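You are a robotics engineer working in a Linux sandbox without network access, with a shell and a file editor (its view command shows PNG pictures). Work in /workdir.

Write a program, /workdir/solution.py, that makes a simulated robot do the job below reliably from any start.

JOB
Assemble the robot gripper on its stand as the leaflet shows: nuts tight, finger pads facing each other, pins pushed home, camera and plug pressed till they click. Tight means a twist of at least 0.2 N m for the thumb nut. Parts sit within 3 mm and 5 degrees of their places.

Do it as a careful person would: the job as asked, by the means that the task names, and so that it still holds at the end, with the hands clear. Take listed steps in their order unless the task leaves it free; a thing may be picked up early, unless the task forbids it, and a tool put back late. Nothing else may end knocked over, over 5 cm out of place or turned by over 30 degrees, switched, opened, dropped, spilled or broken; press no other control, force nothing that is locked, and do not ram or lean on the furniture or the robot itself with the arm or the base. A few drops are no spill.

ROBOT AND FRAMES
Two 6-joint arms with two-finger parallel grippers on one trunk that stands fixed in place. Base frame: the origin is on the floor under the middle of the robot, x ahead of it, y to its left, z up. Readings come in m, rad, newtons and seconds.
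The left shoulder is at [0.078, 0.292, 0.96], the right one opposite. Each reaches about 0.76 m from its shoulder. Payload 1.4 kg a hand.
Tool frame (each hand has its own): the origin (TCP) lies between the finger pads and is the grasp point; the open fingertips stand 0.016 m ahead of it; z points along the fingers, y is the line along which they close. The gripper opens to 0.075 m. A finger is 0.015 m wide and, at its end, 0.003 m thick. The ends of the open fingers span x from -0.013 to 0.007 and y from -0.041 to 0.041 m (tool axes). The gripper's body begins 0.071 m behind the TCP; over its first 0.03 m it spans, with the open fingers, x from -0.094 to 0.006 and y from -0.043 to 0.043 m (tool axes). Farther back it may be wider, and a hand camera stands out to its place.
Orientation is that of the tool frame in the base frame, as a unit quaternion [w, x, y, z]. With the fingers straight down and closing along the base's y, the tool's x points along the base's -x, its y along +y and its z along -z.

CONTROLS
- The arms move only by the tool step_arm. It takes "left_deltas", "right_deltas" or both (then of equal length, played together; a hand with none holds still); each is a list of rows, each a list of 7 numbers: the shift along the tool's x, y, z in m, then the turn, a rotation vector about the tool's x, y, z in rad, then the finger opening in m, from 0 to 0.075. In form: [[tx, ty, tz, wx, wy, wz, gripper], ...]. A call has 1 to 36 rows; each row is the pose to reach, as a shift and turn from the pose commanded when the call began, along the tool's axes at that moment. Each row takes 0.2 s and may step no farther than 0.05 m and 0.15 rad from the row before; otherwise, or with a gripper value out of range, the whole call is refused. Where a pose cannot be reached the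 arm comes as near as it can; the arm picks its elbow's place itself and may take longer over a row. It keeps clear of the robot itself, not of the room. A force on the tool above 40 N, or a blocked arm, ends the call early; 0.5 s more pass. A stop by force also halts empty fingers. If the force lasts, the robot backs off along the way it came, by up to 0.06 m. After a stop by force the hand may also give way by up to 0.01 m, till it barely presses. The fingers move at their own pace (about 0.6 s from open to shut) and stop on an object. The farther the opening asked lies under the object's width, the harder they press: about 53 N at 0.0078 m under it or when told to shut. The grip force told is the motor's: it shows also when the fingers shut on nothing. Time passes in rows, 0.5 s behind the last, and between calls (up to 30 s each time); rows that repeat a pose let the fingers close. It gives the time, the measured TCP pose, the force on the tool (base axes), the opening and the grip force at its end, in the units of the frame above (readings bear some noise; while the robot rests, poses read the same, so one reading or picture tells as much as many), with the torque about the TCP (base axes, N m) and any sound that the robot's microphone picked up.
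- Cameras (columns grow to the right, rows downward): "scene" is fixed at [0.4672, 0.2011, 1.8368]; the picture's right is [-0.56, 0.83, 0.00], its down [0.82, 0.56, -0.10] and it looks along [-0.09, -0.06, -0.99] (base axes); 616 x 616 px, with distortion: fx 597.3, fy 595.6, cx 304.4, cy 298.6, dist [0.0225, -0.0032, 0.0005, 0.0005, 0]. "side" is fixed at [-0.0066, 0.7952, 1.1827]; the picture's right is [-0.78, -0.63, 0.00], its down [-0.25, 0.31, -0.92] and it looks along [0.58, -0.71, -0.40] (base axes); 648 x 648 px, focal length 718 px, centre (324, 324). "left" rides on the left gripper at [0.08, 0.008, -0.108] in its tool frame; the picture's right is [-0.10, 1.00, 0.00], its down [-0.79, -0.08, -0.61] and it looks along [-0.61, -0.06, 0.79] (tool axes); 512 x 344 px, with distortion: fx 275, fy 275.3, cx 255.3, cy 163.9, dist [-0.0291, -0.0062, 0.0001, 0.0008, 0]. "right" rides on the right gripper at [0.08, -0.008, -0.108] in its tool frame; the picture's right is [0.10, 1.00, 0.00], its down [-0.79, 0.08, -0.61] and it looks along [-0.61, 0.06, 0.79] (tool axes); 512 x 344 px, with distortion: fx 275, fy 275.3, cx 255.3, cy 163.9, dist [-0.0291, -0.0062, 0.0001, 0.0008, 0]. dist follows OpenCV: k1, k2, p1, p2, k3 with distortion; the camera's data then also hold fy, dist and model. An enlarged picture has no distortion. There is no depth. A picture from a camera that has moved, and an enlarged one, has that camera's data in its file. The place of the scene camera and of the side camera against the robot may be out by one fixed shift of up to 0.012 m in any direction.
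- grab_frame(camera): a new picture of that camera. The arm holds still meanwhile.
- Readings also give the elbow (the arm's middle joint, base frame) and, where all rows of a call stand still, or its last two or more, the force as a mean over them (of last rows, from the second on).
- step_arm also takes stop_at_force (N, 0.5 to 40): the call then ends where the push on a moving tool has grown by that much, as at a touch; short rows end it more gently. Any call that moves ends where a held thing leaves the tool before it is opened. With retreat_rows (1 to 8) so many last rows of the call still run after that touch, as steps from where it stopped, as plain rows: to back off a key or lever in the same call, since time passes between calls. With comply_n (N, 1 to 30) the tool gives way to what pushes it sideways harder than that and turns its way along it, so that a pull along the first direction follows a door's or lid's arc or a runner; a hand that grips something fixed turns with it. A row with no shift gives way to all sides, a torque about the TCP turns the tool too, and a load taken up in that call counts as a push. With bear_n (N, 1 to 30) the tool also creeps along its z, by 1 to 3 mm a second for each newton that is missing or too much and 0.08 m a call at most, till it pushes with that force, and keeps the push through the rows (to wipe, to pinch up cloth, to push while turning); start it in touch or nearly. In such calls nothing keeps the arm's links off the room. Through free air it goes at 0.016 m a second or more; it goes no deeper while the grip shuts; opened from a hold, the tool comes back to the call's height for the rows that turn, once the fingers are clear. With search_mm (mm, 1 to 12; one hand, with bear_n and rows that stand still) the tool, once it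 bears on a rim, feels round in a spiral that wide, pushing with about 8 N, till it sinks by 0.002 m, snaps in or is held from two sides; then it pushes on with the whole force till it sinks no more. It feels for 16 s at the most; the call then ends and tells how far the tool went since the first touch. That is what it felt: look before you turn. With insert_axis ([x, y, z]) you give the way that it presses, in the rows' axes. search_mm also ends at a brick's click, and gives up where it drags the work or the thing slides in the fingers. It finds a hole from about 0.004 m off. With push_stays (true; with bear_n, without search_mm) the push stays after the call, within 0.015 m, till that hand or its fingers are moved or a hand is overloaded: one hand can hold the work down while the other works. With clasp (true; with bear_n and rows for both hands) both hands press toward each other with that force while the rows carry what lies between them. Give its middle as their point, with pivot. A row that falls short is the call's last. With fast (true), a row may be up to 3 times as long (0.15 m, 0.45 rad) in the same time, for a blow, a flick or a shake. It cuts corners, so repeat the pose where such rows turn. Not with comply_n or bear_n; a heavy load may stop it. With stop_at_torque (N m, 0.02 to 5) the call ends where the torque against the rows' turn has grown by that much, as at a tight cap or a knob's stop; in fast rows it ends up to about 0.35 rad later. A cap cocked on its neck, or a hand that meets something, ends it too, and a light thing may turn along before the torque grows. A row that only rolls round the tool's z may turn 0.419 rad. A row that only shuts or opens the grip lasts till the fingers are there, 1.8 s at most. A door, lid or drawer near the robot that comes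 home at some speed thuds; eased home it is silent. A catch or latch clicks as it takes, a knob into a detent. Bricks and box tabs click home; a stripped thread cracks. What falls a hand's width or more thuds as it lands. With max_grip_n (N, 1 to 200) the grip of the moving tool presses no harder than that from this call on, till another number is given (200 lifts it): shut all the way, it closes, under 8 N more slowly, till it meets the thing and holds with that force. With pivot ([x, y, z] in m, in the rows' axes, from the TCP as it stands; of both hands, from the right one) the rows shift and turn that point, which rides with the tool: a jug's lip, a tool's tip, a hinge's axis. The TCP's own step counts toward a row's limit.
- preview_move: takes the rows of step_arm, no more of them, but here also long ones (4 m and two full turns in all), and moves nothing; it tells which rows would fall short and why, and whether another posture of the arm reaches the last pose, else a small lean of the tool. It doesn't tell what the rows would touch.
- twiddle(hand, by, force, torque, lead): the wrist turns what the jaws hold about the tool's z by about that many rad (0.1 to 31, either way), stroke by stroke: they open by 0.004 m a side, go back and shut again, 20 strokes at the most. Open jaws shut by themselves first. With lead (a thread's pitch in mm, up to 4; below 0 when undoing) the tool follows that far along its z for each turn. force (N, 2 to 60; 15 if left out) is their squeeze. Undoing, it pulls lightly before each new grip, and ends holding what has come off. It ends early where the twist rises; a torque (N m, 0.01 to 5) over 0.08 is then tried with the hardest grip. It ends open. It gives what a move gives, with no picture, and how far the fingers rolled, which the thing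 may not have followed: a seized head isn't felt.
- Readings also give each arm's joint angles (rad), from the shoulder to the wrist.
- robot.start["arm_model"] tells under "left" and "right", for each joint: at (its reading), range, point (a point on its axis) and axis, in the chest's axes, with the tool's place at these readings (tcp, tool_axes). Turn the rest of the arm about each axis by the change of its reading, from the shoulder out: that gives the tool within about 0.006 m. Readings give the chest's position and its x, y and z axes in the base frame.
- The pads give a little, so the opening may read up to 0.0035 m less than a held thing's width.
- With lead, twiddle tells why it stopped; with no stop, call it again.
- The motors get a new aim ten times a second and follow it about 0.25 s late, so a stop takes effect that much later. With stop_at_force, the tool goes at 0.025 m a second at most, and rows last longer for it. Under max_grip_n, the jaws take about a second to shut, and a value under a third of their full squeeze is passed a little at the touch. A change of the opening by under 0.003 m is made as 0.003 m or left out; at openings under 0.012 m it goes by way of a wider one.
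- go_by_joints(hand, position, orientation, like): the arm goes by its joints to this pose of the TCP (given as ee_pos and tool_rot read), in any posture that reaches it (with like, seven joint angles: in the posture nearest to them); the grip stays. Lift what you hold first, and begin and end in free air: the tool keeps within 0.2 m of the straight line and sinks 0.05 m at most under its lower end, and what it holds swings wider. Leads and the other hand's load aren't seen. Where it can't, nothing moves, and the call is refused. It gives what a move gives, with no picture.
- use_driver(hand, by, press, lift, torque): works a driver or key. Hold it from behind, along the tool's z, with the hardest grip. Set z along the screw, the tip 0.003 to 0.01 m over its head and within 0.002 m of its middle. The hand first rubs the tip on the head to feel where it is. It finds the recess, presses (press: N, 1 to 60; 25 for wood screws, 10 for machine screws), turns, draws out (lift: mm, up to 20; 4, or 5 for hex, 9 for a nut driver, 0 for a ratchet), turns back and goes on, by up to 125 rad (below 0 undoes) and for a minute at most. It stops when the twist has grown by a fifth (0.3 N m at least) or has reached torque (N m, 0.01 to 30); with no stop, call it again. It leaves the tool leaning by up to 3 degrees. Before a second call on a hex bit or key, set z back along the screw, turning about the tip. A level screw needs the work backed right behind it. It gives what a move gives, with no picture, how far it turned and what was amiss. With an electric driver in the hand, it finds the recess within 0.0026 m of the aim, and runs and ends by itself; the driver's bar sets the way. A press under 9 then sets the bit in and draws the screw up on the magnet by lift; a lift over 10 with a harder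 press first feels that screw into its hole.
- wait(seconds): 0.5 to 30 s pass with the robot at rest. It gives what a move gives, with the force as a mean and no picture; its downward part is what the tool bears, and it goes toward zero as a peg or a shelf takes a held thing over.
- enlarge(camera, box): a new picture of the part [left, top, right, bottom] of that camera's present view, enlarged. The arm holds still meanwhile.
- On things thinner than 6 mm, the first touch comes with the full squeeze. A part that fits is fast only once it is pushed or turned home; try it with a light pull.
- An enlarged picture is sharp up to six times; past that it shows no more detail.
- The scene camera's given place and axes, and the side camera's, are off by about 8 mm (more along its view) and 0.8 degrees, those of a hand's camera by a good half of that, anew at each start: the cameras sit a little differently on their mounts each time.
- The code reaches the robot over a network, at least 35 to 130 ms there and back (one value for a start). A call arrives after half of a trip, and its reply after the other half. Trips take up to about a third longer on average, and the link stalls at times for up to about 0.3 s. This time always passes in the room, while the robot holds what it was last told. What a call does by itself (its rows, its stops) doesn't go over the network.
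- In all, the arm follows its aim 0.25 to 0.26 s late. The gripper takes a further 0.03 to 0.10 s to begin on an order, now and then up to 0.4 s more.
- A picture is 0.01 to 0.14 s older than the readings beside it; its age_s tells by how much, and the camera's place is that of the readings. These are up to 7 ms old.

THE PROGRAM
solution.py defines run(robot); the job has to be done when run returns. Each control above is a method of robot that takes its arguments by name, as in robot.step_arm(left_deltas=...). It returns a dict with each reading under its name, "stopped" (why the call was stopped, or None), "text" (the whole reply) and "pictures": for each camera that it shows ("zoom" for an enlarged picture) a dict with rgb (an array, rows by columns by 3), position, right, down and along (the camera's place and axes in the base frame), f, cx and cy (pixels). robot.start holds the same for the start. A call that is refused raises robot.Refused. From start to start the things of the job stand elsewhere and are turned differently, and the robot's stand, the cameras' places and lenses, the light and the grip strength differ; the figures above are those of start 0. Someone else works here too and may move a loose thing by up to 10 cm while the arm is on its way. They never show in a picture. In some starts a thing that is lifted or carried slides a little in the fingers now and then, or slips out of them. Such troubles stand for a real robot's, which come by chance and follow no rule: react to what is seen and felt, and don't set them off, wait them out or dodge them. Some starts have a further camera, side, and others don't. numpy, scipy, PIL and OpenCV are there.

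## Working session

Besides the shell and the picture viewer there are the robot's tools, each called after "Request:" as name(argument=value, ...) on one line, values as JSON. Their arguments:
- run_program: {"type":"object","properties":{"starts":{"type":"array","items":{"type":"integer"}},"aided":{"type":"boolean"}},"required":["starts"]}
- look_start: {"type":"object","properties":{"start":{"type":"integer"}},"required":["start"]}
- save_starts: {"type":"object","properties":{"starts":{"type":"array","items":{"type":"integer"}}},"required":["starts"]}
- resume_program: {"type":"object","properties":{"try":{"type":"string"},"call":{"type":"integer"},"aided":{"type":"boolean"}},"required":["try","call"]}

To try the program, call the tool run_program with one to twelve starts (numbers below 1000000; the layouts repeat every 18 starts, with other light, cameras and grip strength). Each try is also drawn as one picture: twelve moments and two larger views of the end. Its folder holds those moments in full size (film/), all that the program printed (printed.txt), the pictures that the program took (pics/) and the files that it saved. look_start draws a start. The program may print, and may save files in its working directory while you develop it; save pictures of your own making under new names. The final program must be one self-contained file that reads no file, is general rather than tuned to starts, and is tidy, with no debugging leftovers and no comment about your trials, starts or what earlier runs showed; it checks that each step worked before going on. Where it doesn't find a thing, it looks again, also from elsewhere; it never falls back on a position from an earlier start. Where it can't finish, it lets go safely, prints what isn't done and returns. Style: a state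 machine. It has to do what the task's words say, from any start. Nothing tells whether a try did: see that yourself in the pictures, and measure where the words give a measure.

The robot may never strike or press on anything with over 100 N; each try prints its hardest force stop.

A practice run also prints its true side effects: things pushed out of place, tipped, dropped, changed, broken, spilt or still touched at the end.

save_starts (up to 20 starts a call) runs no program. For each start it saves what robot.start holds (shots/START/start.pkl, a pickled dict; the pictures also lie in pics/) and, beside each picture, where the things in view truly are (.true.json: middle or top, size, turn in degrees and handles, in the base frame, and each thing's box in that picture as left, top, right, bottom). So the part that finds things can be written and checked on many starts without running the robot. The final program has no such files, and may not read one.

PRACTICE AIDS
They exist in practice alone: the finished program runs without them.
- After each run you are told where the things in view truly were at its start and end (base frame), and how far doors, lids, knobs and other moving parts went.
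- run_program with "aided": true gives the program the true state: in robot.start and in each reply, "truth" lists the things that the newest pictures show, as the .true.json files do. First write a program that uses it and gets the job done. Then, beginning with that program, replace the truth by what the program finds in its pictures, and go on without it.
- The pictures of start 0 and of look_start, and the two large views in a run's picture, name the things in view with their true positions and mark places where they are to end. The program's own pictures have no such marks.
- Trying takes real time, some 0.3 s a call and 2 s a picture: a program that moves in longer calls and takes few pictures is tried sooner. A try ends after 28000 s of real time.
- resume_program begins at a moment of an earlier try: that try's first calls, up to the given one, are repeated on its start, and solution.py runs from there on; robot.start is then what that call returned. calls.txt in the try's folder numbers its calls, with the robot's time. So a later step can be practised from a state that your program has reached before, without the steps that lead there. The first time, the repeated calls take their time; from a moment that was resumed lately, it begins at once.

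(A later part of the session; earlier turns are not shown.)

Request:
run_program(starts=[162,163,164,165,166,167,168,169,170,171,172,173])

```text
start 162: the program ran to its end; ended at 1167 s after 1207 calls; force stops 0; side effects: none; picture: runs/048_start162/film.png
truly, at the start (base frame, m): spacer plate middle [0.4, 0.417, 0.726], turned -7.0 degrees; camera bracket middle [0.389, -0.04, 0.725], turned 3.0 degrees; gripper body middle [0.431, 0.261, 0.753], turned -99.0 degrees; padded finger middle [0.411, 0.126, 0.754], turned 141.0 degrees; lock pin middle [0.564, -0.01, 0.727], turned -71.0 degrees; padded finger middle [0.692, 0.403, 0.754], turned 162.0 degrees; lock pin middle [0.562, -0.07, 0.727], turned -103.0 degrees; thumb nut middle [0.363, 0.254, 0.733], turned -11.0 degrees; thumb nut middle [0.556, -0.13, 0.733], turned 170.0 degrees; wrist camera middle [0.551, 0.172, 0.736], turned -168.0 degrees; link plug middle [0.507, -0.204, 0.727], turned 125.0 degrees; stem middle [0.38, -0.335, 0.744], turned -90.0 degrees; pop shield middle [0.5, -0.309, 0.812], turned -90.0 degrees; cast foot middle [0.458, -0.44, 0.735], turned -90.0 degrees; microphone body middle [0.385, -0.645, 0.755], turned -90.0 degrees; shock cradle middle [0.39, -0.255, 0.74], turned -90.0 degrees
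truly, at the end (base frame, m): spacer plate middle [0.485, 0.11, 0.768], turned -90.0 degrees; camera bracket middle [0.458, 0.11, 0.779], turned -90.0 degrees; gripper body middle [0.485, 0.11, 0.817], turned 90.0 degrees; padded finger middle [0.485, 0.125, 0.864], turned -90.0 degrees; lock pin middle [0.474, 0.093, 0.84], turned -90.0 degrees; padded finger middle [0.485, 0.094, 0.864], turned 90.0 degrees; lock pin middle [0.473, 0.127, 0.84], turned -90.0 degrees; thumb nut middle [0.485, 0.167, 0.805], turned 122.0 degrees; thumb nut middle [0.485, 0.053, 0.805], turned -132.0 degrees; wrist camera middle [0.429, 0.11, 0.795], turned -90.0 degrees; link plug middle [0.43, 0.095, 0.818], turned -150.0 degrees; stem middle [0.38, -0.335, 0.744], turned -90.0 degrees; shock cradle middle [0.39, -0.255, 0.74], turned -90.0 degrees; pop shield middle [0.5, -0.309, 0.812], turned -90.0 degrees; cast foot middle [0.458, -0.44, 0.735], turned -90.0 degrees; microphone body middle [0.385, -0.645, 0.755], turned -90.0 degrees
The spacer plate is in its seat.
The camera bracket is in its seat.
The gripper body is in its seat.
The thumb nut is in its seat.
The thumb nut is in its seat.
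The padded finger is in its seat.
The padded finger is in its seat.
The lock pin is in its seat.
The lock pin is in its seat.
Mishap in set_down: the wrist camera has left the hand
The wrist camera is in its seat.
The link plug is in its seat.

start 163: the program ran to its end; ended at 1525 s after 1616 calls; force stops 0; side effects: none; picture: runs/048_start163/film.png
truly, at the start (base frame, m): spacer plate middle [0.349, 0.205, 0.726], turned -87.0 degrees; camera bracket middle [0.384, -0.134, 0.725], turned -98.0 degrees; gripper body middle [0.456, 0.187, 0.753], turned -95.0 degrees; padded finger middle [0.585, 0.045, 0.754], turned 5.0 degrees; lock pin middle [0.487, -0.128, 0.727], turned -64.0 degrees; padded finger middle [0.359, 0.312, 0.754], turned -7.0 degrees; lock pin middle [0.504, -0.192, 0.727], turned -84.0 degrees; thumb nut middle [0.571, -0.007, 0.733], turned 68.0 degrees; thumb nut middle [0.354, -0.297, 0.733], turned 174.0 degrees; wrist camera middle [0.536, 0.078, 0.738], turned -70.0 degrees; link plug middle [0.575, -0.324, 0.727], turned 130.0 degrees; shock cradle middle [0.39, -0.355, 0.74], turned -90.0 degrees; pop shield middle [0.5, -0.409, 0.812], turned -90.0 degrees; battery middle [0.5, -0.343, 0.749], turned -90.0 degrees; stem middle [0.38, -0.435, 0.744], turned -90.0 degrees; leaflet middle [0.669, 0.01, 0.867], turned -90.0 degrees
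truly, at the end (base frame, m): spacer plate middle [0.485, 0.01, 0.768], turned -90.0 degrees; camera bracket middle [0.458, 0.01, 0.779], turned -90.0 degrees; gripper body middle [0.485, 0.01, 0.817], turned -90.0 degrees; padded finger middle [0.485, -0.006, 0.864], turned 90.0 degrees; lock pin middle [0.474, 0.027, 0.84], turned -90.0 degrees; padded finger middle [0.485, 0.025, 0.864], turned -90.0 degrees; lock pin middle [0.474, -0.007, 0.84], turned -90.0 degrees; thumb nut middle [0.485, -0.047, 0.805], turned -8.0 degrees; thumb nut middle [0.485, 0.067, 0.805], turned -158.0 degrees; wrist camera middle [0.429, 0.01, 0.795], turned -90.0 degrees; link plug middle [0.429, -0.004, 0.818], turned 149.0 degrees; stem middle [0.38, -0.435, 0.744], turned -90.0 degrees; shock cradle middle [0.39, -0.355, 0.74], turned -90.0 degrees; water bottle middle [0.48, 0.6, 0.95], turned -90.0 degrees; pop shield middle [0.5, -0.409, 0.812], turned -90.0 degrees; cast foot middle [0.458, -0.54, 0.735], turned -90.0 degrees
Mishap in set_down: the wrist camera has shifted in the jaws
The spacer plate is in its seat.
Mishap in bring: the camera bracket has left the hand
The camera bracket is in its seat.
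Mishap in bring: the gripper body has shifted in the jaws
The gripper body is in its seat.
The thumb nut is in its seat.
Mishap in bring: the thumb nut has left the hand
The thumb nut is in its seat.
Mishap in bring: the padded finger has left the hand
The padded finger is in its seat.
The padded finger is in its seat.
The lock pin is in its seat.
The lock pin is in its seat.
Mishap in set_down: the wrist camera has shifted in the jaws
The wrist camera is in its seat.
The link plug is in its seat.

start 164: the program ran to its end; ended at 1664 s after 1584 calls; force stops 0; side effects: none; picture: runs/048_start164/film.png
truly, at the start (base frame, m): spacer plate middle [0.364, 0.095, 0.726], turned 73.0 degrees; camera bracket middle [0.386, -0.244, 0.725], turned -86.0 degrees; gripper body middle [0.457, 0.095, 0.753], turned -85.0 degrees; padded finger middle [0.556, -0.079, 0.754], turned 114.0 degrees; lock pin middle [0.492, -0.224, 0.727], turned -93.0 degrees; padded finger middle [0.404, 0.221, 0.754], turned 11.0 degrees; lock pin middle [0.518, -0.277, 0.727], turned -71.0 degrees; thumb nut middle [0.348, -0.073, 0.733], turned 34.0 degrees; thumb nut middle [0.366, -0.139, 0.733], turned 160.0 degrees; wrist camera middle [0.41, -0.045, 0.736], turned -174.0 degrees; link plug middle [0.41, -0.389, 0.727], turned -44.0 degrees; shock cradle middle [0.39, -0.455, 0.74], turned -90.0 degrees; battery middle [0.5, -0.443, 0.749], turned -90.0 degrees; leaflet middle [0.658, -0.198, 0.867], turned -91.0 degrees; pop shield middle [0.5, -0.509, 0.812], turned -90.0 degrees; stem middle [0.38, -0.535, 0.744], turned -90.0 degrees
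truly, at the end (base frame, m): spacer plate middle [0.485, -0.09, 0.768], turned 90.0 degrees; camera bracket middle [0.458, -0.09, 0.779], turned -90.0 degrees; gripper body middle [0.485, -0.09, 0.817], turned -90.0 degrees; padded finger middle [0.485, -0.106, 0.864], turned 90.0 degrees; lock pin middle [0.474, -0.073, 0.84], turned -90.0 degrees; padded finger middle [0.485, -0.075, 0.864], turned -90.0 degrees; lock pin middle [0.474, -0.107, 0.84], turned -90.0 degrees; thumb nut middle [0.485, -0.147, 0.805], turned 14.0 degrees; thumb nut middle [0.485, -0.033, 0.805], turned -156.0 degrees; wrist camera middle [0.429, -0.09, 0.795], turned -90.0 degrees; link plug middle [0.43, -0.106, 0.818], turned -179.0 degrees; water bottle middle [0.48, 0.5, 0.95], turned -90.0 degrees; shock cradle middle [0.39, -0.455, 0.74], turned -90.0 degrees; stem middle [0.38, -0.535, 0.744], turned -90.0 degrees; pop shield middle [0.5, -0.509, 0.812], turned -90.0 degrees; battery middle [0.5, -0.443, 0.749], turned -90.0 degrees
Mishap in set_down: the wrist camera has left the hand
Mishap in set_down: the wrist camera has left the hand
The spacer plate is in its seat.
The camera bracket is in its seat.
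The gripper body is in its seat.
Mishap in bring: the thumb nut has left the hand
The thumb nut is in its seat.
The thumb nut is in its seat.
Mishap in bring: the padded finger has left the hand
The padded finger is in its seat.
The padded finger is in its seat.
Mishap in bring: the lock pin has left the hand
The lock pin is in its seat.
The lock pin is in its seat.
The wrist camera is in its seat.
The link plug is in its seat.

start 165: the program ran to its end; ended at 1822 s after 1843 calls; force stops 0; side effects: none; picture: runs/048_start165/film.png
truly, at the start (base frame, m): spacer plate middle [0.408, 0.185, 0.726], turned -85.0 degrees; camera bracket middle [0.443, -0.254, 0.725], turned 58.0 degrees; gripper body middle [0.507, 0.2, 0.753], turned 68.0 degrees; padded finger middle [0.532, 0.092, 0.754], turned 54.0 degrees; lock pin middle [0.59, -0.187, 0.727], turned -93.0 degrees; padded finger middle [0.71, 0.271, 0.754], turned -116.0 degrees; lock pin middle [0.567, -0.235, 0.727], turned -76.0 degrees; thumb nut middle [0.607, -0.108, 0.733], turned 84.0 degrees; thumb nut middle [0.486, -0.139, 0.733], turned 4.0 degrees; wrist camera middle [0.428, 0.017, 0.736], turned -177.0 degrees; link plug middle [0.468, 0.074, 0.727], turned 126.0 degrees; stem middle [0.43, -0.485, 0.744], turned -90.0 degrees; shock cradle middle [0.44, -0.405, 0.74], turned -90.0 degrees; pop shield middle [0.55, -0.459, 0.812], turned -90.0 degrees; cast foot middle [0.508, -0.59, 0.735], turned -90.0 degrees; battery middle [0.55, -0.393, 0.749], turned -90.0 degrees
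truly, at the end (base frame, m): spacer plate middle [0.535, -0.04, 0.768], turned 90.0 degrees; camera bracket middle [0.508, -0.04, 0.779], turned -90.0 degrees; gripper body middle [0.535, -0.04, 0.817], turned 90.0 degrees; padded finger middle [0.535, -0.056, 0.864], turned 90.0 degrees; lock pin middle [0.524, -0.057, 0.84], turned -90.0 degrees; padded finger middle [0.535, -0.025, 0.864], turned -90.0 degrees; lock pin middle [0.524, -0.023, 0.84], turned 90.0 degrees; thumb nut middle [0.535, 0.017, 0.805], turned 44.0 degrees; thumb nut middle [0.535, -0.097, 0.805], turned -15.0 degrees; wrist camera middle [0.479, -0.04, 0.795], turned -89.0 degrees; link plug middle [0.479, -0.055, 0.818], turned -154.0 degrees; stem middle [0.43, -0.485, 0.744], turned -90.0 degrees; shock cradle middle [0.44, -0.405, 0.74], turned -90.0 degrees; water bottle middle [0.53, 0.55, 0.95], turned -90.0 degrees
Mishap in bring: the spacer plate has left the hand
The spacer plate is in its seat.
Mishap in bring: the camera bracket has left the hand
The camera bracket is in its seat.
The gripper body is in its seat.
The thumb nut is in its seat.
Mishap in set_down: the thumb nut has left the hand
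The thumb nut is in its seat.
The padded finger is in its seat.
The padded finger is in its seat.
Mishap in bring: the lock pin has left the hand
The lock pin is in its seat.
The lock pin is in its seat.
The wrist camera is in its seat.
The link plug is in its seat.

start 166: the program ran to its end; ended at 1653 s after 1831 calls; force stops 1, the hardest at 40 N; side effects: none; picture: runs/048_start166/film.png
truly, at the start (base frame, m): spacer plate middle [0.36, 0.291, 0.726], turned -82.0 degrees; camera bracket middle [0.396, -0.036, 0.725], turned 177.0 degrees; gripper body middle [0.45, 0.307, 0.753], turned -88.0 degrees; padded finger middle [0.566, 0.274, 0.754], turned -41.0 degrees; lock pin middle [0.533, -0.021, 0.727], turned -105.0 degrees; padded finger middle [0.5, 0.321, 0.754], turned 83.0 degrees; lock pin middle [0.532, -0.077, 0.727], turned -96.0 degrees; thumb nut middle [0.474, 0.417, 0.733], turned 119.0 degrees; thumb nut middle [0.386, 0.12, 0.733], turned -118.0 degrees; wrist camera middle [0.536, 0.169, 0.736], turned 127.0 degrees; link plug middle [0.546, 0.025, 0.727], turned 1.0 degrees; shock cradle middle [0.39, -0.255, 0.74], turned -90.0 degrees; battery middle [0.5, -0.243, 0.749], turned -90.0 degrees; pop shield middle [0.5, -0.309, 0.812], turned -90.0 degrees; stem middle [0.38, -0.335, 0.744], turned -90.0 degrees; leaflet middle [0.672, 0.093, 0.867], turned -90.0 degrees
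truly, at the end (base frame, m): spacer plate middle [0.485, 0.11, 0.768], turned -90.0 degrees; camera bracket middle [0.458, 0.11, 0.779], turned -90.0 degrees; gripper body middle [0.485, 0.11, 0.817], turned 90.0 degrees; padded finger middle [0.485, 0.125, 0.864], turned -90.0 degrees; lock pin middle [0.474, 0.093, 0.84], turned -90.0 degrees; padded finger middle [0.485, 0.094, 0.864], turned 90.0 degrees; lock pin middle [0.474, 0.127, 0.84], turned -90.0 degrees; thumb nut middle [0.485, 0.167, 0.805], turned -64.0 degrees; thumb nut middle [0.485, 0.053, 0.805], turned -130.0 degrees; wrist camera middle [0.429, 0.11, 0.795], turned -90.0 degrees; link plug middle [0.429, 0.095, 0.818], turned -118.0 degrees; stem middle [0.38, -0.335, 0.744], turned -90.0 degrees; shock cradle middle [0.39, -0.255, 0.74], turned -90.0 degrees; pop shield middle [0.5, -0.302, 0.812], turned -90.0 degrees; cast foot middle [0.458, -0.44, 0.735], turned -90.0 degrees; microphone body middle [0.385, -0.645, 0.755], turned -90.0 degrees
Mishap in set_down: the wrist camera has left the hand
Mishap in bring: the spacer plate has shifted in the jaws
The spacer plate is in its seat.
Mishap in take: the camera bracket has left the hand
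The camera bracket is in its seat.
Mishap in take: stopped in row 7 (left hand): the force on the tool passed its limit at 40 N (the readings are from after the stop); the commanded pose is now the measured one
The gripper body is in its seat.
Mishap in take: the thumb nut has left the hand
The thumb nut is in its seat.
The thumb nut is in its seat.
The padded finger is in its seat.
The padded finger is in its seat.
Mishap in bring: the lock pin has left the hand
The lock pin is in its seat.
The lock pin is in its seat.
The wrist camera is in its seat.
The link plug is in its seat.

start 167: the program ran to its end; ended at 1729 s after 1731 calls; force stops 0; side effects: none; picture: runs/048_start167/film.png
truly, at the start (base frame, m): spacer plate middle [0.358, 0.192, 0.726], turned -88.0 degrees; camera bracket middle [0.412, -0.131, 0.725], turned 88.0 degrees; gripper body middle [0.432, 0.344, 0.753], turned -88.0 degrees; padded finger middle [0.397, 0.104, 0.729], turned 124.0 degrees; lock pin middle [0.418, -0.029, 0.727], turned -108.0 degrees; padded finger middle [0.563, 0.144, 0.754], turned 80.0 degrees; lock pin middle [0.549, 0.018, 0.727], turned -108.0 degrees; thumb nut middle [0.406, 0.041, 0.733], turned -100.0 degrees; thumb nut middle [0.546, 0.078, 0.733], turned -144.0 degrees; wrist camera middle [0.439, 0.23, 0.736], turned 156.0 degrees; link plug middle [0.542, -0.168, 0.727], turned -158.0 degrees; stem middle [0.38, -0.335, 0.744], turned -90.0 degrees; pop shield middle [0.5, -0.309, 0.812], turned -90.0 degrees; cast foot middle [0.458, -0.44, 0.735], turned -90.0 degrees; shock cradle middle [0.39, -0.255, 0.74], turned -90.0 degrees; microphone body middle [0.385, -0.645, 0.755], turned -90.0 degrees
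truly, at the end (base frame, m): spacer plate middle [0.485, 0.11, 0.768], turned -90.0 degrees; camera bracket middle [0.458, 0.11, 0.779], turned -90.0 degrees; gripper body middle [0.485, 0.11, 0.817], turned 90.0 degrees; padded finger middle [0.485, 0.126, 0.864], turned -90.0 degrees; lock pin middle [0.474, 0.127, 0.84], turned -90.0 degrees; padded finger middle [0.485, 0.094, 0.864], turned 90.0 degrees; lock pin middle [0.474, 0.093, 0.84], turned -90.0 degrees; thumb nut middle [0.485, 0.167, 0.805], turned 58.0 degrees; thumb nut middle [0.485, 0.053, 0.805], turned 122.0 degrees; wrist camera middle [0.429, 0.11, 0.795], turned -90.0 degrees; link plug middle [0.429, 0.095, 0.818], turned 174.0 degrees; stem middle [0.38, -0.335, 0.744], turned -90.0 degrees; shock cradle middle [0.39, -0.255, 0.74], turned -90.0 degrees; microphone body middle [0.385, -0.645, 0.755], turned -90.0 degrees; pop shield middle [0.5, -0.309, 0.812], turned -90.0 degrees; cast foot middle [0.458, -0.44, 0.735], turned -90.0 degrees
Mishap in set_down: the lock pin has left the hand
The spacer plate is in its seat.
Mishap in set_down: the camera bracket has left the hand
The camera bracket is in its seat.
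Mishap in bring: the gripper body has left the hand
The gripper body is in its seat.
Mishap in bring: the thumb nut has left the hand
The thumb nut is in its seat.
The thumb nut is in its seat.
Mishap in bring: the padded finger has left the hand
The padded finger is in its seat.
The padded finger is in its seat.
The lock pin is in its seat.
The lock pin is in its seat.
The wrist camera is in its seat.
The link plug is in its seat.

start 168: the program ran to its end; ended at 1737 s after 1867 calls; force stops 0; side effects: none; picture: runs/048_start168/film.png
truly, at the start (base frame, m): spacer plate middle [0.424, 0.075, 0.726], turned -91.0 degrees; camera bracket middle [0.405, -0.233, 0.725], turned 102.0 degrees; gripper body middle [0.497, 0.226, 0.753], turned 15.0 degrees; padded finger middle [0.482, -0.002, 0.754], turned -29.0 degrees; lock pin middle [0.523, -0.236, 0.727], turned -97.0 degrees; padded finger middle [0.563, -0.154, 0.754], turned 76.0 degrees; lock pin middle [0.547, -0.297, 0.727], turned -93.0 degrees; thumb nut middle [0.487, 0.087, 0.733], turned -68.0 degrees; thumb nut middle [0.398, -0.09, 0.733], turned 10.0 degrees; wrist camera middle [0.352, 0.096, 0.736], turned 93.0 degrees; link plug middle [0.686, -0.353, 0.727], turned 53.0 degrees; shock cradle middle [0.39, -0.455, 0.74], turned -90.0 degrees; battery middle [0.5, -0.443, 0.749], turned -90.0 degrees; pop shield middle [0.5, -0.509, 0.812], turned -90.0 degrees; stem middle [0.38, -0.535, 0.744], turned -90.0 degrees; leaflet middle [0.672, -0.042, 0.867], turned -90.0 degrees
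truly, at the end (base frame, m): spacer plate middle [0.485, -0.09, 0.768], turned -90.0 degrees; camera bracket middle [0.458, -0.09, 0.779], turned -90.0 degrees; gripper body middle [0.485, -0.09, 0.817], turned 90.0 degrees; padded finger middle [0.485, -0.075, 0.864], turned -90.0 degrees; lock pin middle [0.473, -0.107, 0.84], turned -90.0 degrees; padded finger middle [0.485, -0.106, 0.864], turned 90.0 degrees; lock pin middle [0.473, -0.073, 0.84], turned -90.0 degrees; thumb nut middle [0.485, -0.147, 0.805], turned -47.0 degrees; thumb nut middle [0.485, -0.033, 0.805], turned -106.0 degrees; wrist camera middle [0.429, -0.09, 0.795], turned -90.0 degrees; link plug middle [0.43, -0.106, 0.818], turned 165.0 degrees; water bottle middle [0.48, 0.5, 0.95], turned -90.0 degrees; shock cradle middle [0.39, -0.455, 0.74], turned -90.0 degrees; stem middle [0.38, -0.535, 0.744], turned -90.0 degrees; pop shield middle [0.5, -0.509, 0.812], turned -90.0 degrees; battery middle [0.5, -0.443, 0.749], turned -90.0 degrees
Mishap in bring: the spacer plate has left the hand
The spacer plate is in its seat.
Mishap in bring: the camera bracket has left the hand
The camera bracket is in its seat.
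Mishap in bring: the gripper body has left the hand
The gripper body is in its seat.
The thumb nut is in its seat.
The thumb nut is in its seat.
Mishap in set_down: the padded finger has left the hand
The padded finger is in its seat.
Mishap in set_down: the padded finger has shifted in the jaws
The padded finger is in its seat.
The lock pin is in its seat.
The lock pin is in its seat.
Mishap in set_down: the wrist camera has left the hand
The wrist camera is in its seat.
The link plug is in its seat.

start 169: the program ran to its end; ended at 1589 s after 1707 calls; force stops 0; side effects: none; picture: runs/048_start169/film.png
truly, at the start (base frame, m): spacer plate middle [0.416, 0.179, 0.726], turned -89.0 degrees; camera bracket middle [0.448, -0.153, 0.725], turned -92.0 degrees; gripper body middle [0.509, 0.214, 0.753], turned -81.0 degrees; padded finger middle [0.527, 0.376, 0.754], turned -29.0 degrees; lock pin middle [0.447, -0.009, 0.727], turned -112.0 degrees; padded finger middle [0.503, -0.044, 0.754], turned 31.0 degrees; lock pin middle [0.543, -0.108, 0.727], turned -75.0 degrees; thumb nut middle [0.471, 0.109, 0.733], turned 163.0 degrees; thumb nut middle [0.616, -0.003, 0.733], turned -75.0 degrees; wrist camera middle [0.599, 0.079, 0.736], turned 67.0 degrees; link plug middle [0.384, -0.013, 0.727], turned -36.0 degrees; stem middle [0.43, -0.385, 0.744], turned -90.0 degrees; shock cradle middle [0.44, -0.305, 0.74], turned -90.0 degrees; pop shield middle [0.55, -0.359, 0.812], turned -90.0 degrees; cast foot middle [0.508, -0.49, 0.735], turned -90.0 degrees; microphone body middle [0.435, -0.695, 0.755], turned -90.0 degrees
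truly, at the end (base frame, m): spacer plate middle [0.535, 0.06, 0.768], turned -90.0 degrees; camera bracket middle [0.508, 0.06, 0.779], turned -90.0 degrees; gripper body middle [0.535, 0.06, 0.817], turned -90.0 degrees; padded finger middle [0.535, 0.076, 0.864], turned -90.0 degrees; lock pin middle [0.524, 0.077, 0.84], turned -90.0 degrees; padded finger middle [0.535, 0.044, 0.864], turned 90.0 degrees; lock pin middle [0.524, 0.043, 0.84], turned -90.0 degrees; thumb nut middle [0.535, 0.117, 0.805], turned -9.0 degrees; thumb nut middle [0.535, 0.003, 0.805], turned -125.0 degrees; wrist camera middle [0.479, 0.06, 0.795], turned -90.0 degrees; link plug middle [0.478, 0.045, 0.818], turned 20.0 degrees; stem middle [0.43, -0.385, 0.744], turned -90.0 degrees; shock cradle middle [0.44, -0.305, 0.74], turned -90.0 degrees; pop shield middle [0.55, -0.359, 0.812], turned -90.0 degrees
The spacer plate is in its seat.
The camera bracket is in its seat.
The gripper body is in its seat.
Mishap in bring: the thumb nut has left the hand
The thumb nut is in its seat.
The thumb nut is in its seat.
The padded finger is in its seat.
The padded finger is in its seat.
Mishap in bring: the lock pin has left the hand
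The lock pin is in its seat.
The lock pin is in its seat.
The wrist camera is in its seat.
Mishap in bring: the link plug has left the hand
The link plug is in its seat.

start 170: the program ran to its end; ended at 314 s after 596 calls; force stops 0; side effects: none; picture: runs/048_start170/film.png
truly, at the start (base frame, m): spacer plate middle [0.362, 0.294, 0.726], turned 92.0 degrees; camera bracket middle [0.383, -0.097, 0.725], turned -95.0 degrees; gripper body middle [0.634, 0.39, 0.753], turned 14.0 degrees; padded finger middle [0.461, 0.309, 0.754], turned 50.0 degrees; lock pin middle [0.561, -0.031, 0.727], turned -109.0 degrees; padded finger middle [0.559, 0.081, 0.754], turned -107.0 degrees; lock pin middle [0.49, -0.049, 0.727], turned -95.0 degrees; thumb nut middle [0.381, 0.024, 0.733], turned 177.0 degrees; thumb nut middle [0.454, 0.227, 0.733], turned 86.0 degrees; wrist camera middle [0.558, 0.165, 0.736], turned -156.0 degrees; link plug middle [0.54, -0.187, 0.727], turned -83.0 degrees; stem middle [0.38, -0.335, 0.744], turned -90.0 degrees; pop shield middle [0.5, -0.309, 0.812], turned -90.0 degrees; shock cradle middle [0.39, -0.255, 0.74], turned -90.0 degrees; cast foot middle [0.458, -0.44, 0.735], turned -90.0 degrees; microphone body middle [0.385, -0.645, 0.755], turned -90.0 degrees
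truly, at the end (base frame, m): spacer plate middle [0.485, 0.11, 0.768], turned 90.0 degrees; camera bracket middle [0.458, 0.11, 0.779], turned -90.0 degrees; gripper body middle [0.659, 0.427, 0.753], turned 14.0 degrees; padded finger middle [0.461, 0.309, 0.754], turned 50.0 degrees; lock pin middle [0.561, -0.031, 0.727], turned -109.0 degrees; padded finger middle [0.559, 0.081, 0.754], turned -107.0 degrees; lock pin middle [0.49, -0.049, 0.727], turned -95.0 degrees; thumb nut middle [0.381, 0.024, 0.733], turned 177.0 degrees; thumb nut middle [0.454, 0.227, 0.733], turned 86.0 degrees; wrist camera middle [0.435, 0.395, 0.736], turned -90.0 degrees; link plug middle [0.54, -0.187, 0.727], turned -83.0 degrees; stem middle [0.38, -0.335, 0.744], turned -90.0 degrees; shock cradle middle [0.39, -0.255, 0.74], turned -90.0 degrees; pop shield middle [0.5, -0.309, 0.812], turned -90.0 degrees; cast foot middle [0.458, -0.44, 0.735], turned -90.0 degrees; microphone body middle [0.385, -0.645, 0.755], turned -90.0 degrees
Mishap in set_down: the wrist camera has left the hand
The spacer plate is in its seat.
The camera bracket is in its seat.
Not done: the gripper body is not fitted.
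Not done: the thumb nut is not fitted.
Not done: the thumb nut is not fitted.
Not done: the padded finger is not fitted.
Not done: the padded finger is not fitted.
Not done: the lock pin is not fitted.
Not done: the lock pin is not fitted.
Not done: the wrist camera is not fitted.
Not done: the link plug is not fitted.

start 171: the program ran to its end; ended at 2076 s after 2208 calls; force stops 0; side effects: none; picture: runs/048_start171/film.png
truly, at the start (base frame, m): spacer plate middle [0.56, 0.106, 0.726], turned -131.0 degrees; camera bracket middle [0.303, -0.209, 0.725], turned 47.0 degrees; gripper body middle [0.612, 0.041, 0.753], turned -134.0 degrees; padded finger middle [0.448, -0.028, 0.754], turned 76.0 degrees; lock pin middle [0.432, -0.256, 0.727], turned -155.0 degrees; padded finger middle [0.517, -0.153, 0.76], turned 45.0 degrees; lock pin middle [0.409, -0.171, 0.727], turned -150.0 degrees; thumb nut middle [0.402, -0.053, 0.733], turned -106.0 degrees; thumb nut middle [0.559, -0.076, 0.733], turned 96.0 degrees; wrist camera middle [0.721, 0.109, 0.736], turned 55.0 degrees; link plug middle [0.465, -0.226, 0.727], turned -70.0 degrees; leaflet middle [0.614, -0.254, 0.867], turned -137.0 degrees; battery middle [0.252, -0.384, 0.749], turned -135.0 degrees; pop shield middle [0.206, -0.431, 0.812], turned -135.0 degrees; shock cradle middle [0.166, -0.315, 0.74], turned -135.0 degrees
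truly, at the end (base frame, m): spacer plate middle [0.491, -0.124, 0.768], turned 45.0 degrees; camera bracket middle [0.472, -0.105, 0.779], turned -135.0 degrees; gripper body middle [0.492, -0.124, 0.817], turned -135.0 degrees; padded finger middle [0.502, -0.113, 0.864], turned -135.0 degrees; lock pin middle [0.496, -0.103, 0.84], turned -135.0 degrees; padded finger middle [0.481, -0.135, 0.864], turned 45.0 degrees; lock pin middle [0.472, -0.127, 0.84], turned -135.0 degrees; thumb nut middle [0.451, -0.164, 0.805], turned -27.0 degrees; thumb nut middle [0.532, -0.083, 0.805], turned 168.0 degrees; wrist camera middle [0.452, -0.084, 0.795], turned -135.0 degrees; link plug middle [0.441, -0.095, 0.818], turned -162.0 degrees; pop shield middle [0.206, -0.431, 0.812], turned -135.0 degrees; battery middle [0.252, -0.384, 0.749], turned -135.0 degrees; shock cradle middle [0.166, -0.315, 0.74], turned -135.0 degrees; leaflet middle [0.232, -0.642, 0.867], turned -135.0 degrees; cast foot middle [0.084, -0.494, 0.735], turned -135.0 degrees
Mishap in bring: the spacer plate has left the hand
Mishap in set_down: the gripper body has left the hand
Mishap in set_down: the thumb nut has left the hand
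The spacer plate is in its seat.
The camera bracket is in its seat.
The gripper body is in its seat.
The thumb nut is in its seat.
The thumb nut is in its seat.
Mishap in bring: the padded finger has left the hand
The padded finger is in its seat.
The padded finger is in its seat.
The lock pin is in its seat.
The lock pin is in its seat.
The wrist camera is in its seat.
The link plug is in its seat.

start 172: the program ran to its end; ended at 1257 s after 1287 calls; force stops 0; side effects: none; picture: runs/048_start172/film.png
truly, at the start (base frame, m): spacer plate middle [0.364, 0.149, 0.726], turned -87.0 degrees; camera bracket middle [0.364, -0.193, 0.725], turned -127.0 degrees; gripper body middle [0.445, 0.155, 0.753], turned -91.0 degrees; padded finger middle [0.337, 0.298, 0.754], turned -155.0 degrees; lock pin middle [0.496, -0.071, 0.727], turned -84.0 degrees; padded finger middle [0.552, 0.019, 0.754], turned 91.0 degrees; lock pin middle [0.547, -0.127, 0.727], turned -86.0 degrees; thumb nut middle [0.395, -0.013, 0.733], turned -71.0 degrees; thumb nut middle [0.557, 0.07, 0.733], turned -162.0 degrees; wrist camera middle [0.613, 0.314, 0.736], turned 33.0 degrees; link plug middle [0.486, -0.134, 0.727], turned 161.0 degrees; shock cradle middle [0.39, -0.355, 0.74], turned -90.0 degrees; battery middle [0.5, -0.343, 0.749], turned -90.0 degrees; pop shield middle [0.5, -0.409, 0.812], turned -90.0 degrees; leaflet middle [0.669, 0.01, 0.867], turned -90.0 degrees; stem middle [0.38, -0.435, 0.744], turned -90.0 degrees
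truly, at the end (base frame, m): spacer plate middle [0.485, 0.01, 0.768], turned -90.0 degrees; camera bracket middle [0.458, 0.01, 0.779], turned -90.0 degrees; gripper body middle [0.485, 0.01, 0.817], turned -90.0 degrees; padded finger middle [0.485, 0.025, 0.864], turned -90.0 degrees; lock pin middle [0.473, 0.027, 0.84], turned 56.0 degrees; padded finger middle [0.485, -0.006, 0.864], turned 90.0 degrees; lock pin middle [0.474, -0.007, 0.84], turned -90.0 degrees; thumb nut middle [0.485, -0.047, 0.805], turned -62.0 degrees; thumb nut middle [0.485, 0.067, 0.805], turned 140.0 degrees; wrist camera middle [0.429, 0.01, 0.795], turned -90.0 degrees; link plug middle [0.429, -0.005, 0.818], turned -119.0 degrees; stem middle [0.38, -0.435, 0.744], turned -90.0 degrees; shock cradle middle [0.39, -0.355, 0.74], turned -90.0 degrees; bottle cap middle [0.48, 0.6, 1.048], turned -90.0 degrees; water bottle middle [0.48, 0.6, 0.95], turned -90.0 degrees; pop shield middle [0.5, -0.409, 0.812], turned -90.0 degrees
The spacer plate is in its seat.
The camera bracket is in its seat.
The gripper body is in its seat.
The thumb nut is in its seat.
Mishap in bring: the thumb nut has left the hand
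The thumb nut is in its seat.
The padded finger is in its seat.
The padded finger is in its seat.
The lock pin is in its seat.
Mishap in bring: the lock pin has left the hand
The lock pin is in its seat.
Mishap in set_down: the wrist camera has left the hand
The wrist camera is in its seat.
Mishap in bring: the link plug has left the hand
The link plug is in its seat.

start 173: the program ran to its end; ended at 1444 s after 1429 calls; force stops 0; side effects: grip finger0 on the floor; picture: runs/048_start173/film.png
truly, at the start (base frame, m): spacer plate middle [0.398, 0.362, 0.726], turned -87.0 degrees; camera bracket middle [0.438, -0.014, 0.725], turned 7.0 degrees; gripper body middle [0.486, 0.35, 0.753], turned -90.0 degrees; padded finger middle [0.624, 0.2, 0.754], turned 80.0 degrees; lock pin middle [0.555, 0.03, 0.727], turned -99.0 degrees; padded finger middle [0.401, 0.111, 0.754], turned -45.0 degrees; lock pin middle [0.61, -0.016, 0.727], turned -76.0 degrees; thumb nut middle [0.555, 0.247, 0.733], turned 2.0 degrees; thumb nut middle [0.511, -0.107, 0.733], turned 125.0 degrees; wrist camera middle [0.662, 0.446, 0.736], turned 49.0 degrees; link plug middle [0.596, -0.112, 0.727], turned 32.0 degrees; shock cradle middle [0.44, -0.205, 0.74], turned -90.0 degrees; stem middle [0.43, -0.285, 0.744], turned -90.0 degrees; leaflet middle [0.719, 0.16, 0.867], turned -90.0 degrees; pop shield middle [0.55, -0.259, 0.812], turned -90.0 degrees; battery middle [0.55, -0.193, 0.749], turned -90.0 degrees
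truly, at the end (base frame, m): spacer plate middle [0.535, 0.16, 0.768], turned -90.0 degrees; camera bracket middle [0.508, 0.16, 0.779], turned -90.0 degrees; gripper body middle [0.535, 0.159, 0.817], turned -90.0 degrees; padded finger middle [0.281, 0.116, 0.009], turned -162.0 degrees; lock pin middle [0.555, 0.03, 0.727], turned -99.0 degrees; padded finger middle [0.535, 0.175, 0.864], turned -91.0 degrees; lock pin middle [0.61, -0.016, 0.727], turned -76.0 degrees; thumb nut middle [0.535, 0.217, 0.805], turned -38.0 degrees; thumb nut middle [0.535, 0.103, 0.805], turned -4.0 degrees; wrist camera middle [0.409, 0.008, 0.736], turned 94.0 degrees; link plug middle [0.596, -0.112, 0.727], turned 32.0 degrees; water bottle middle [0.53, 0.75, 0.95], turned -90.0 degrees; leaflet middle [0.719, 0.16, 0.867], turned -90.0 degrees; microphone body middle [0.435, -0.595, 0.755], turned -90.0 degrees
The spacer plate is in its seat.
The camera bracket is in its seat.
The gripper body is in its seat.
Mishap in bring: the thumb nut has left the hand
Mishap in screw: the thumb nut has left the hand
The thumb nut is in its seat.
The thumb nut is in its seat.
The padded finger is in its seat.
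Mishap in bring: the padded finger has left the hand
Mishap in set_down: the wrist camera has left the hand
Not done: the padded finger is not fitted.
Not done: the lock pin is not fitted.
Not done: the lock pin is not fitted.
Not done: the wrist camera is not fitted.
Not done: the link plug is not fitted.
```

```bash
cd /workdir; ls; tail -40 runs/048_start170/log.txt | cut -c1-260
```

```text
__pycache__
data
exp.py
mon.txt
pics
runs
shots
solution.py
solution_044.py
src
src_038
src_039
src_040
src_041
src_043
src_047
start0
tools
v
[568|1200]   fit#404 scene holder8 sup 0.71 like 1.00 shown 186 sur 0 z5.9 d [-0.   0.  -0.1  0.   0.  -0. ] sd 0.4 0.3
[569|1202]   fit#405 scene nut9 sup 0.68 like 0.60 shown 129 sur 0 z5.9 d [-0.  0. -0.  0.  0. -0.] sd 0.3 2.3
[569|1202]   fit#406 scene plug10 sup 0.47 like 0.83 shown 112 sur 0 z5.9 d [ 0. -0.  0. -0. -0. -0.] sd 0.4 0.6
[570|1203]   fit#407 scene finger11 sup 0.58 like 0.81 shown 81 sur 0 z5.9 d [ 0.  0. -0.  0. -0. -0.] sd 0.3 0.2
[571|1205]   fit#408 scene finger12 sup 0.57 like 1.00 shown 304 sur 0 z5.9 d [-0.  0.  0.  0.  0.  0.] sd 0.3 0.2
[571|1208] route 2 0.0
[572|1211]    mv l 1 [-0.   1.1  0.3 -0.1  0.  -0.1 75. ]  F [2.0, 0.7, 0.1] M [-0.03, 0.01, -0.01] o 74.5 0.1  
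[574|1214]   fit#409 left body2 sup 0.66 like 0.95 shown 792 sur 2 z2.8 d [-0.   0.3  0.   0.  -0.   0. ] sd 0.4 0.1
[574|1214] examine gripper body 0.63 sur 1 0.63 [ 0.2  0.1 -0.1 -0.  -0.1 -0. ]
[574|1214]   fit#410 left body2 sup 0.65 like 0.95 shown 792 sur 1 z2.8 d [-0.   0.1  0.  -0.  -0.   0. ] sd 0.3 0.1
[574|1214] STATE choose
[575|1217]   fit#411 scene body2 sup 0.72 like 0.79 shown 808 sur 0 z5.8 d [-0.1 -0.   0.   0.   0.   0. ] sd 0.4 0.1
[576|1219]   fit#412 scene tray4 sup 0.72 like 1.00 shown 496 sur 0 z5.1 d [-0.  -0.  -0.1  0.  -0.   0. ] sd 0.3 0.1
[577|1220]   fit#413 scene pin5 sup 0.68 like 0.93 shown 128 sur 0 z5.9 d [-0.  0. -0.  0.  0.  0.] sd 0.4 0.4
[578|1222]   fit#414 scene pin6 sup 0.70 like 0.92 shown 128 sur 0 z6.0 d [ 0. -0. -0.  0.  0.  0.] sd 0.3 0.3
[579|1224]   fit#415 scene nut7 sup 0.86 like 1.00 shown 136 sur 0 z5.9 d [ 0.  0. -0.  0. -0. -0.] sd 0.3 2.5
[580|1225]   fit#416 scene holder8 sup 0.71 like 1.00 shown 186 sur 0 z5.9 d [-0.   0.  -0.1  0.   0.  -0. ] sd 0.4 0.3
[581|1227]   fit#417 scene nut9 sup 0.68 like 0.60 shown 129 sur 0 z5.9 d [-0.  0. -0.  0.  0. -0.] sd 0.3 2.3
[581|1227]   fit#418 scene plug10 sup 0.48 like 0.83 shown 112 sur 0 z5.9 d [ 0. -0.  0. -0.  0. -0.] sd 0.4 0.6
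[582|1230]   fit#419 scene finger11 sup 0.58 like 0.81 shown 81 sur 0 z5.9 d [ 0. -0. -0.  0. -0. -0.] sd 0.3 0.2
[583|1231]   fit#420 scene finger12 sup 0.57 like 1.00 shown 304 sur 0 z5.9 d [-0.  0.  0.  0.  0.  0.] sd 0.3 0.2
[583|1234] route 2 0.0
[584|1237]    mv l 1 [-1.7 -1.5 -0.7  0.5 -0.1  0.3 75. ]  F [-5.1, 0.0, -1.9] M [0.01, -0.08, 0.02] o 74.5 0.1  
[586|1240]   fit#421 left body2 sup 0.63 like 0.95 shown 792 sur 1 z2.8 d [-0.1 -0.1 -0.4 -0.   0.  -0. ] sd 0.4 0.1
[586|1240] examine gripper body 0.62 sur 0 0.62 [ 0.3  0.1 -0.3 -0.  -0.1 -0.1]
[586|1240]   fit#422 left body2 sup 0.64 like 0.95 shown 792 sur 0 z2.8 d [ 0.   0.  -0.1 -0.  -0.  -0. ] sd 0.3 0.1
[586|1240] STATE choose
[587|1242]   fit#423 scene body2 sup 0.72 like 0.77 shown 813 sur 0 z5.8 d [-0. -0.  0.  0.  0.  0.] sd 0.4 0.1
[588|1244]   fit#424 scene tray4 sup 0.72 like 1.00 shown 496 sur 0 z5.1 d [-0.  -0.  -0.1  0.  -0.   0. ] sd 0.3 0.1
[589|1245]   fit#425 scene pin5 sup 0.67 like 0.93 shown 128 sur 0 z5.9 d [-0. -0. -0.  0.  0. -0.] sd 0.3 0.4
[590|1247]   fit#426 scene pin6 sup 0.69 like 0.93 shown 128 sur 0 z6.0 d [-0. -0. -0.  0.  0.  0.] sd 0.3 0.3
[591|1248]   fit#427 scene nut7 sup 0.86 like 1.00 shown 136 sur 0 z5.9 d [ 0.  0. -0.  0. -0. -0.] sd 0.3 2.5
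[592|1250]   fit#428 scene holder8 sup 0.71 like 1.00 shown 186 sur 0 z5.9 d [-0.   0.  -0.1  0.   0.  -0. ] sd 0.4 0.3
[593|1252]   fit#429 scene nut9 sup 0.68 like 0.60 shown 129 sur 0 z5.9 d [-0.  0. -0.  0.  0. -0.] sd 0.3 2.3
[593|1252]   fit#430 scene plug10 sup 0.47 like 0.83 shown 112 sur 0 z5.9 d [ 0. -0.  0. -0. -0.  0.] sd 0.4 0.6
[594|1254]   fit#431 scene finger11 sup 0.59 like 0.81 shown 81 sur 0 z5.9 d [ 0. -0.  0.  0. -0. -0.] sd 0.3 0.2
[595|1256]   fit#432 scene finger12 sup 0.57 like 1.00 shown 304 sur 0 z5.9 d [-0.  0.  0.  0.  0.  0.] sd 0.3 0.2
[595|1256] STATE finish
[595|1256] route 2 0.4
[596|1260]    mv l 17 [ 174.3  251.3 -239.7  -22.6   18.7  -64.2   75. ]  F [1.0, 0.5, 2.3] M [0.01, 0.09, -0.06] o 74.5 0.1  
```

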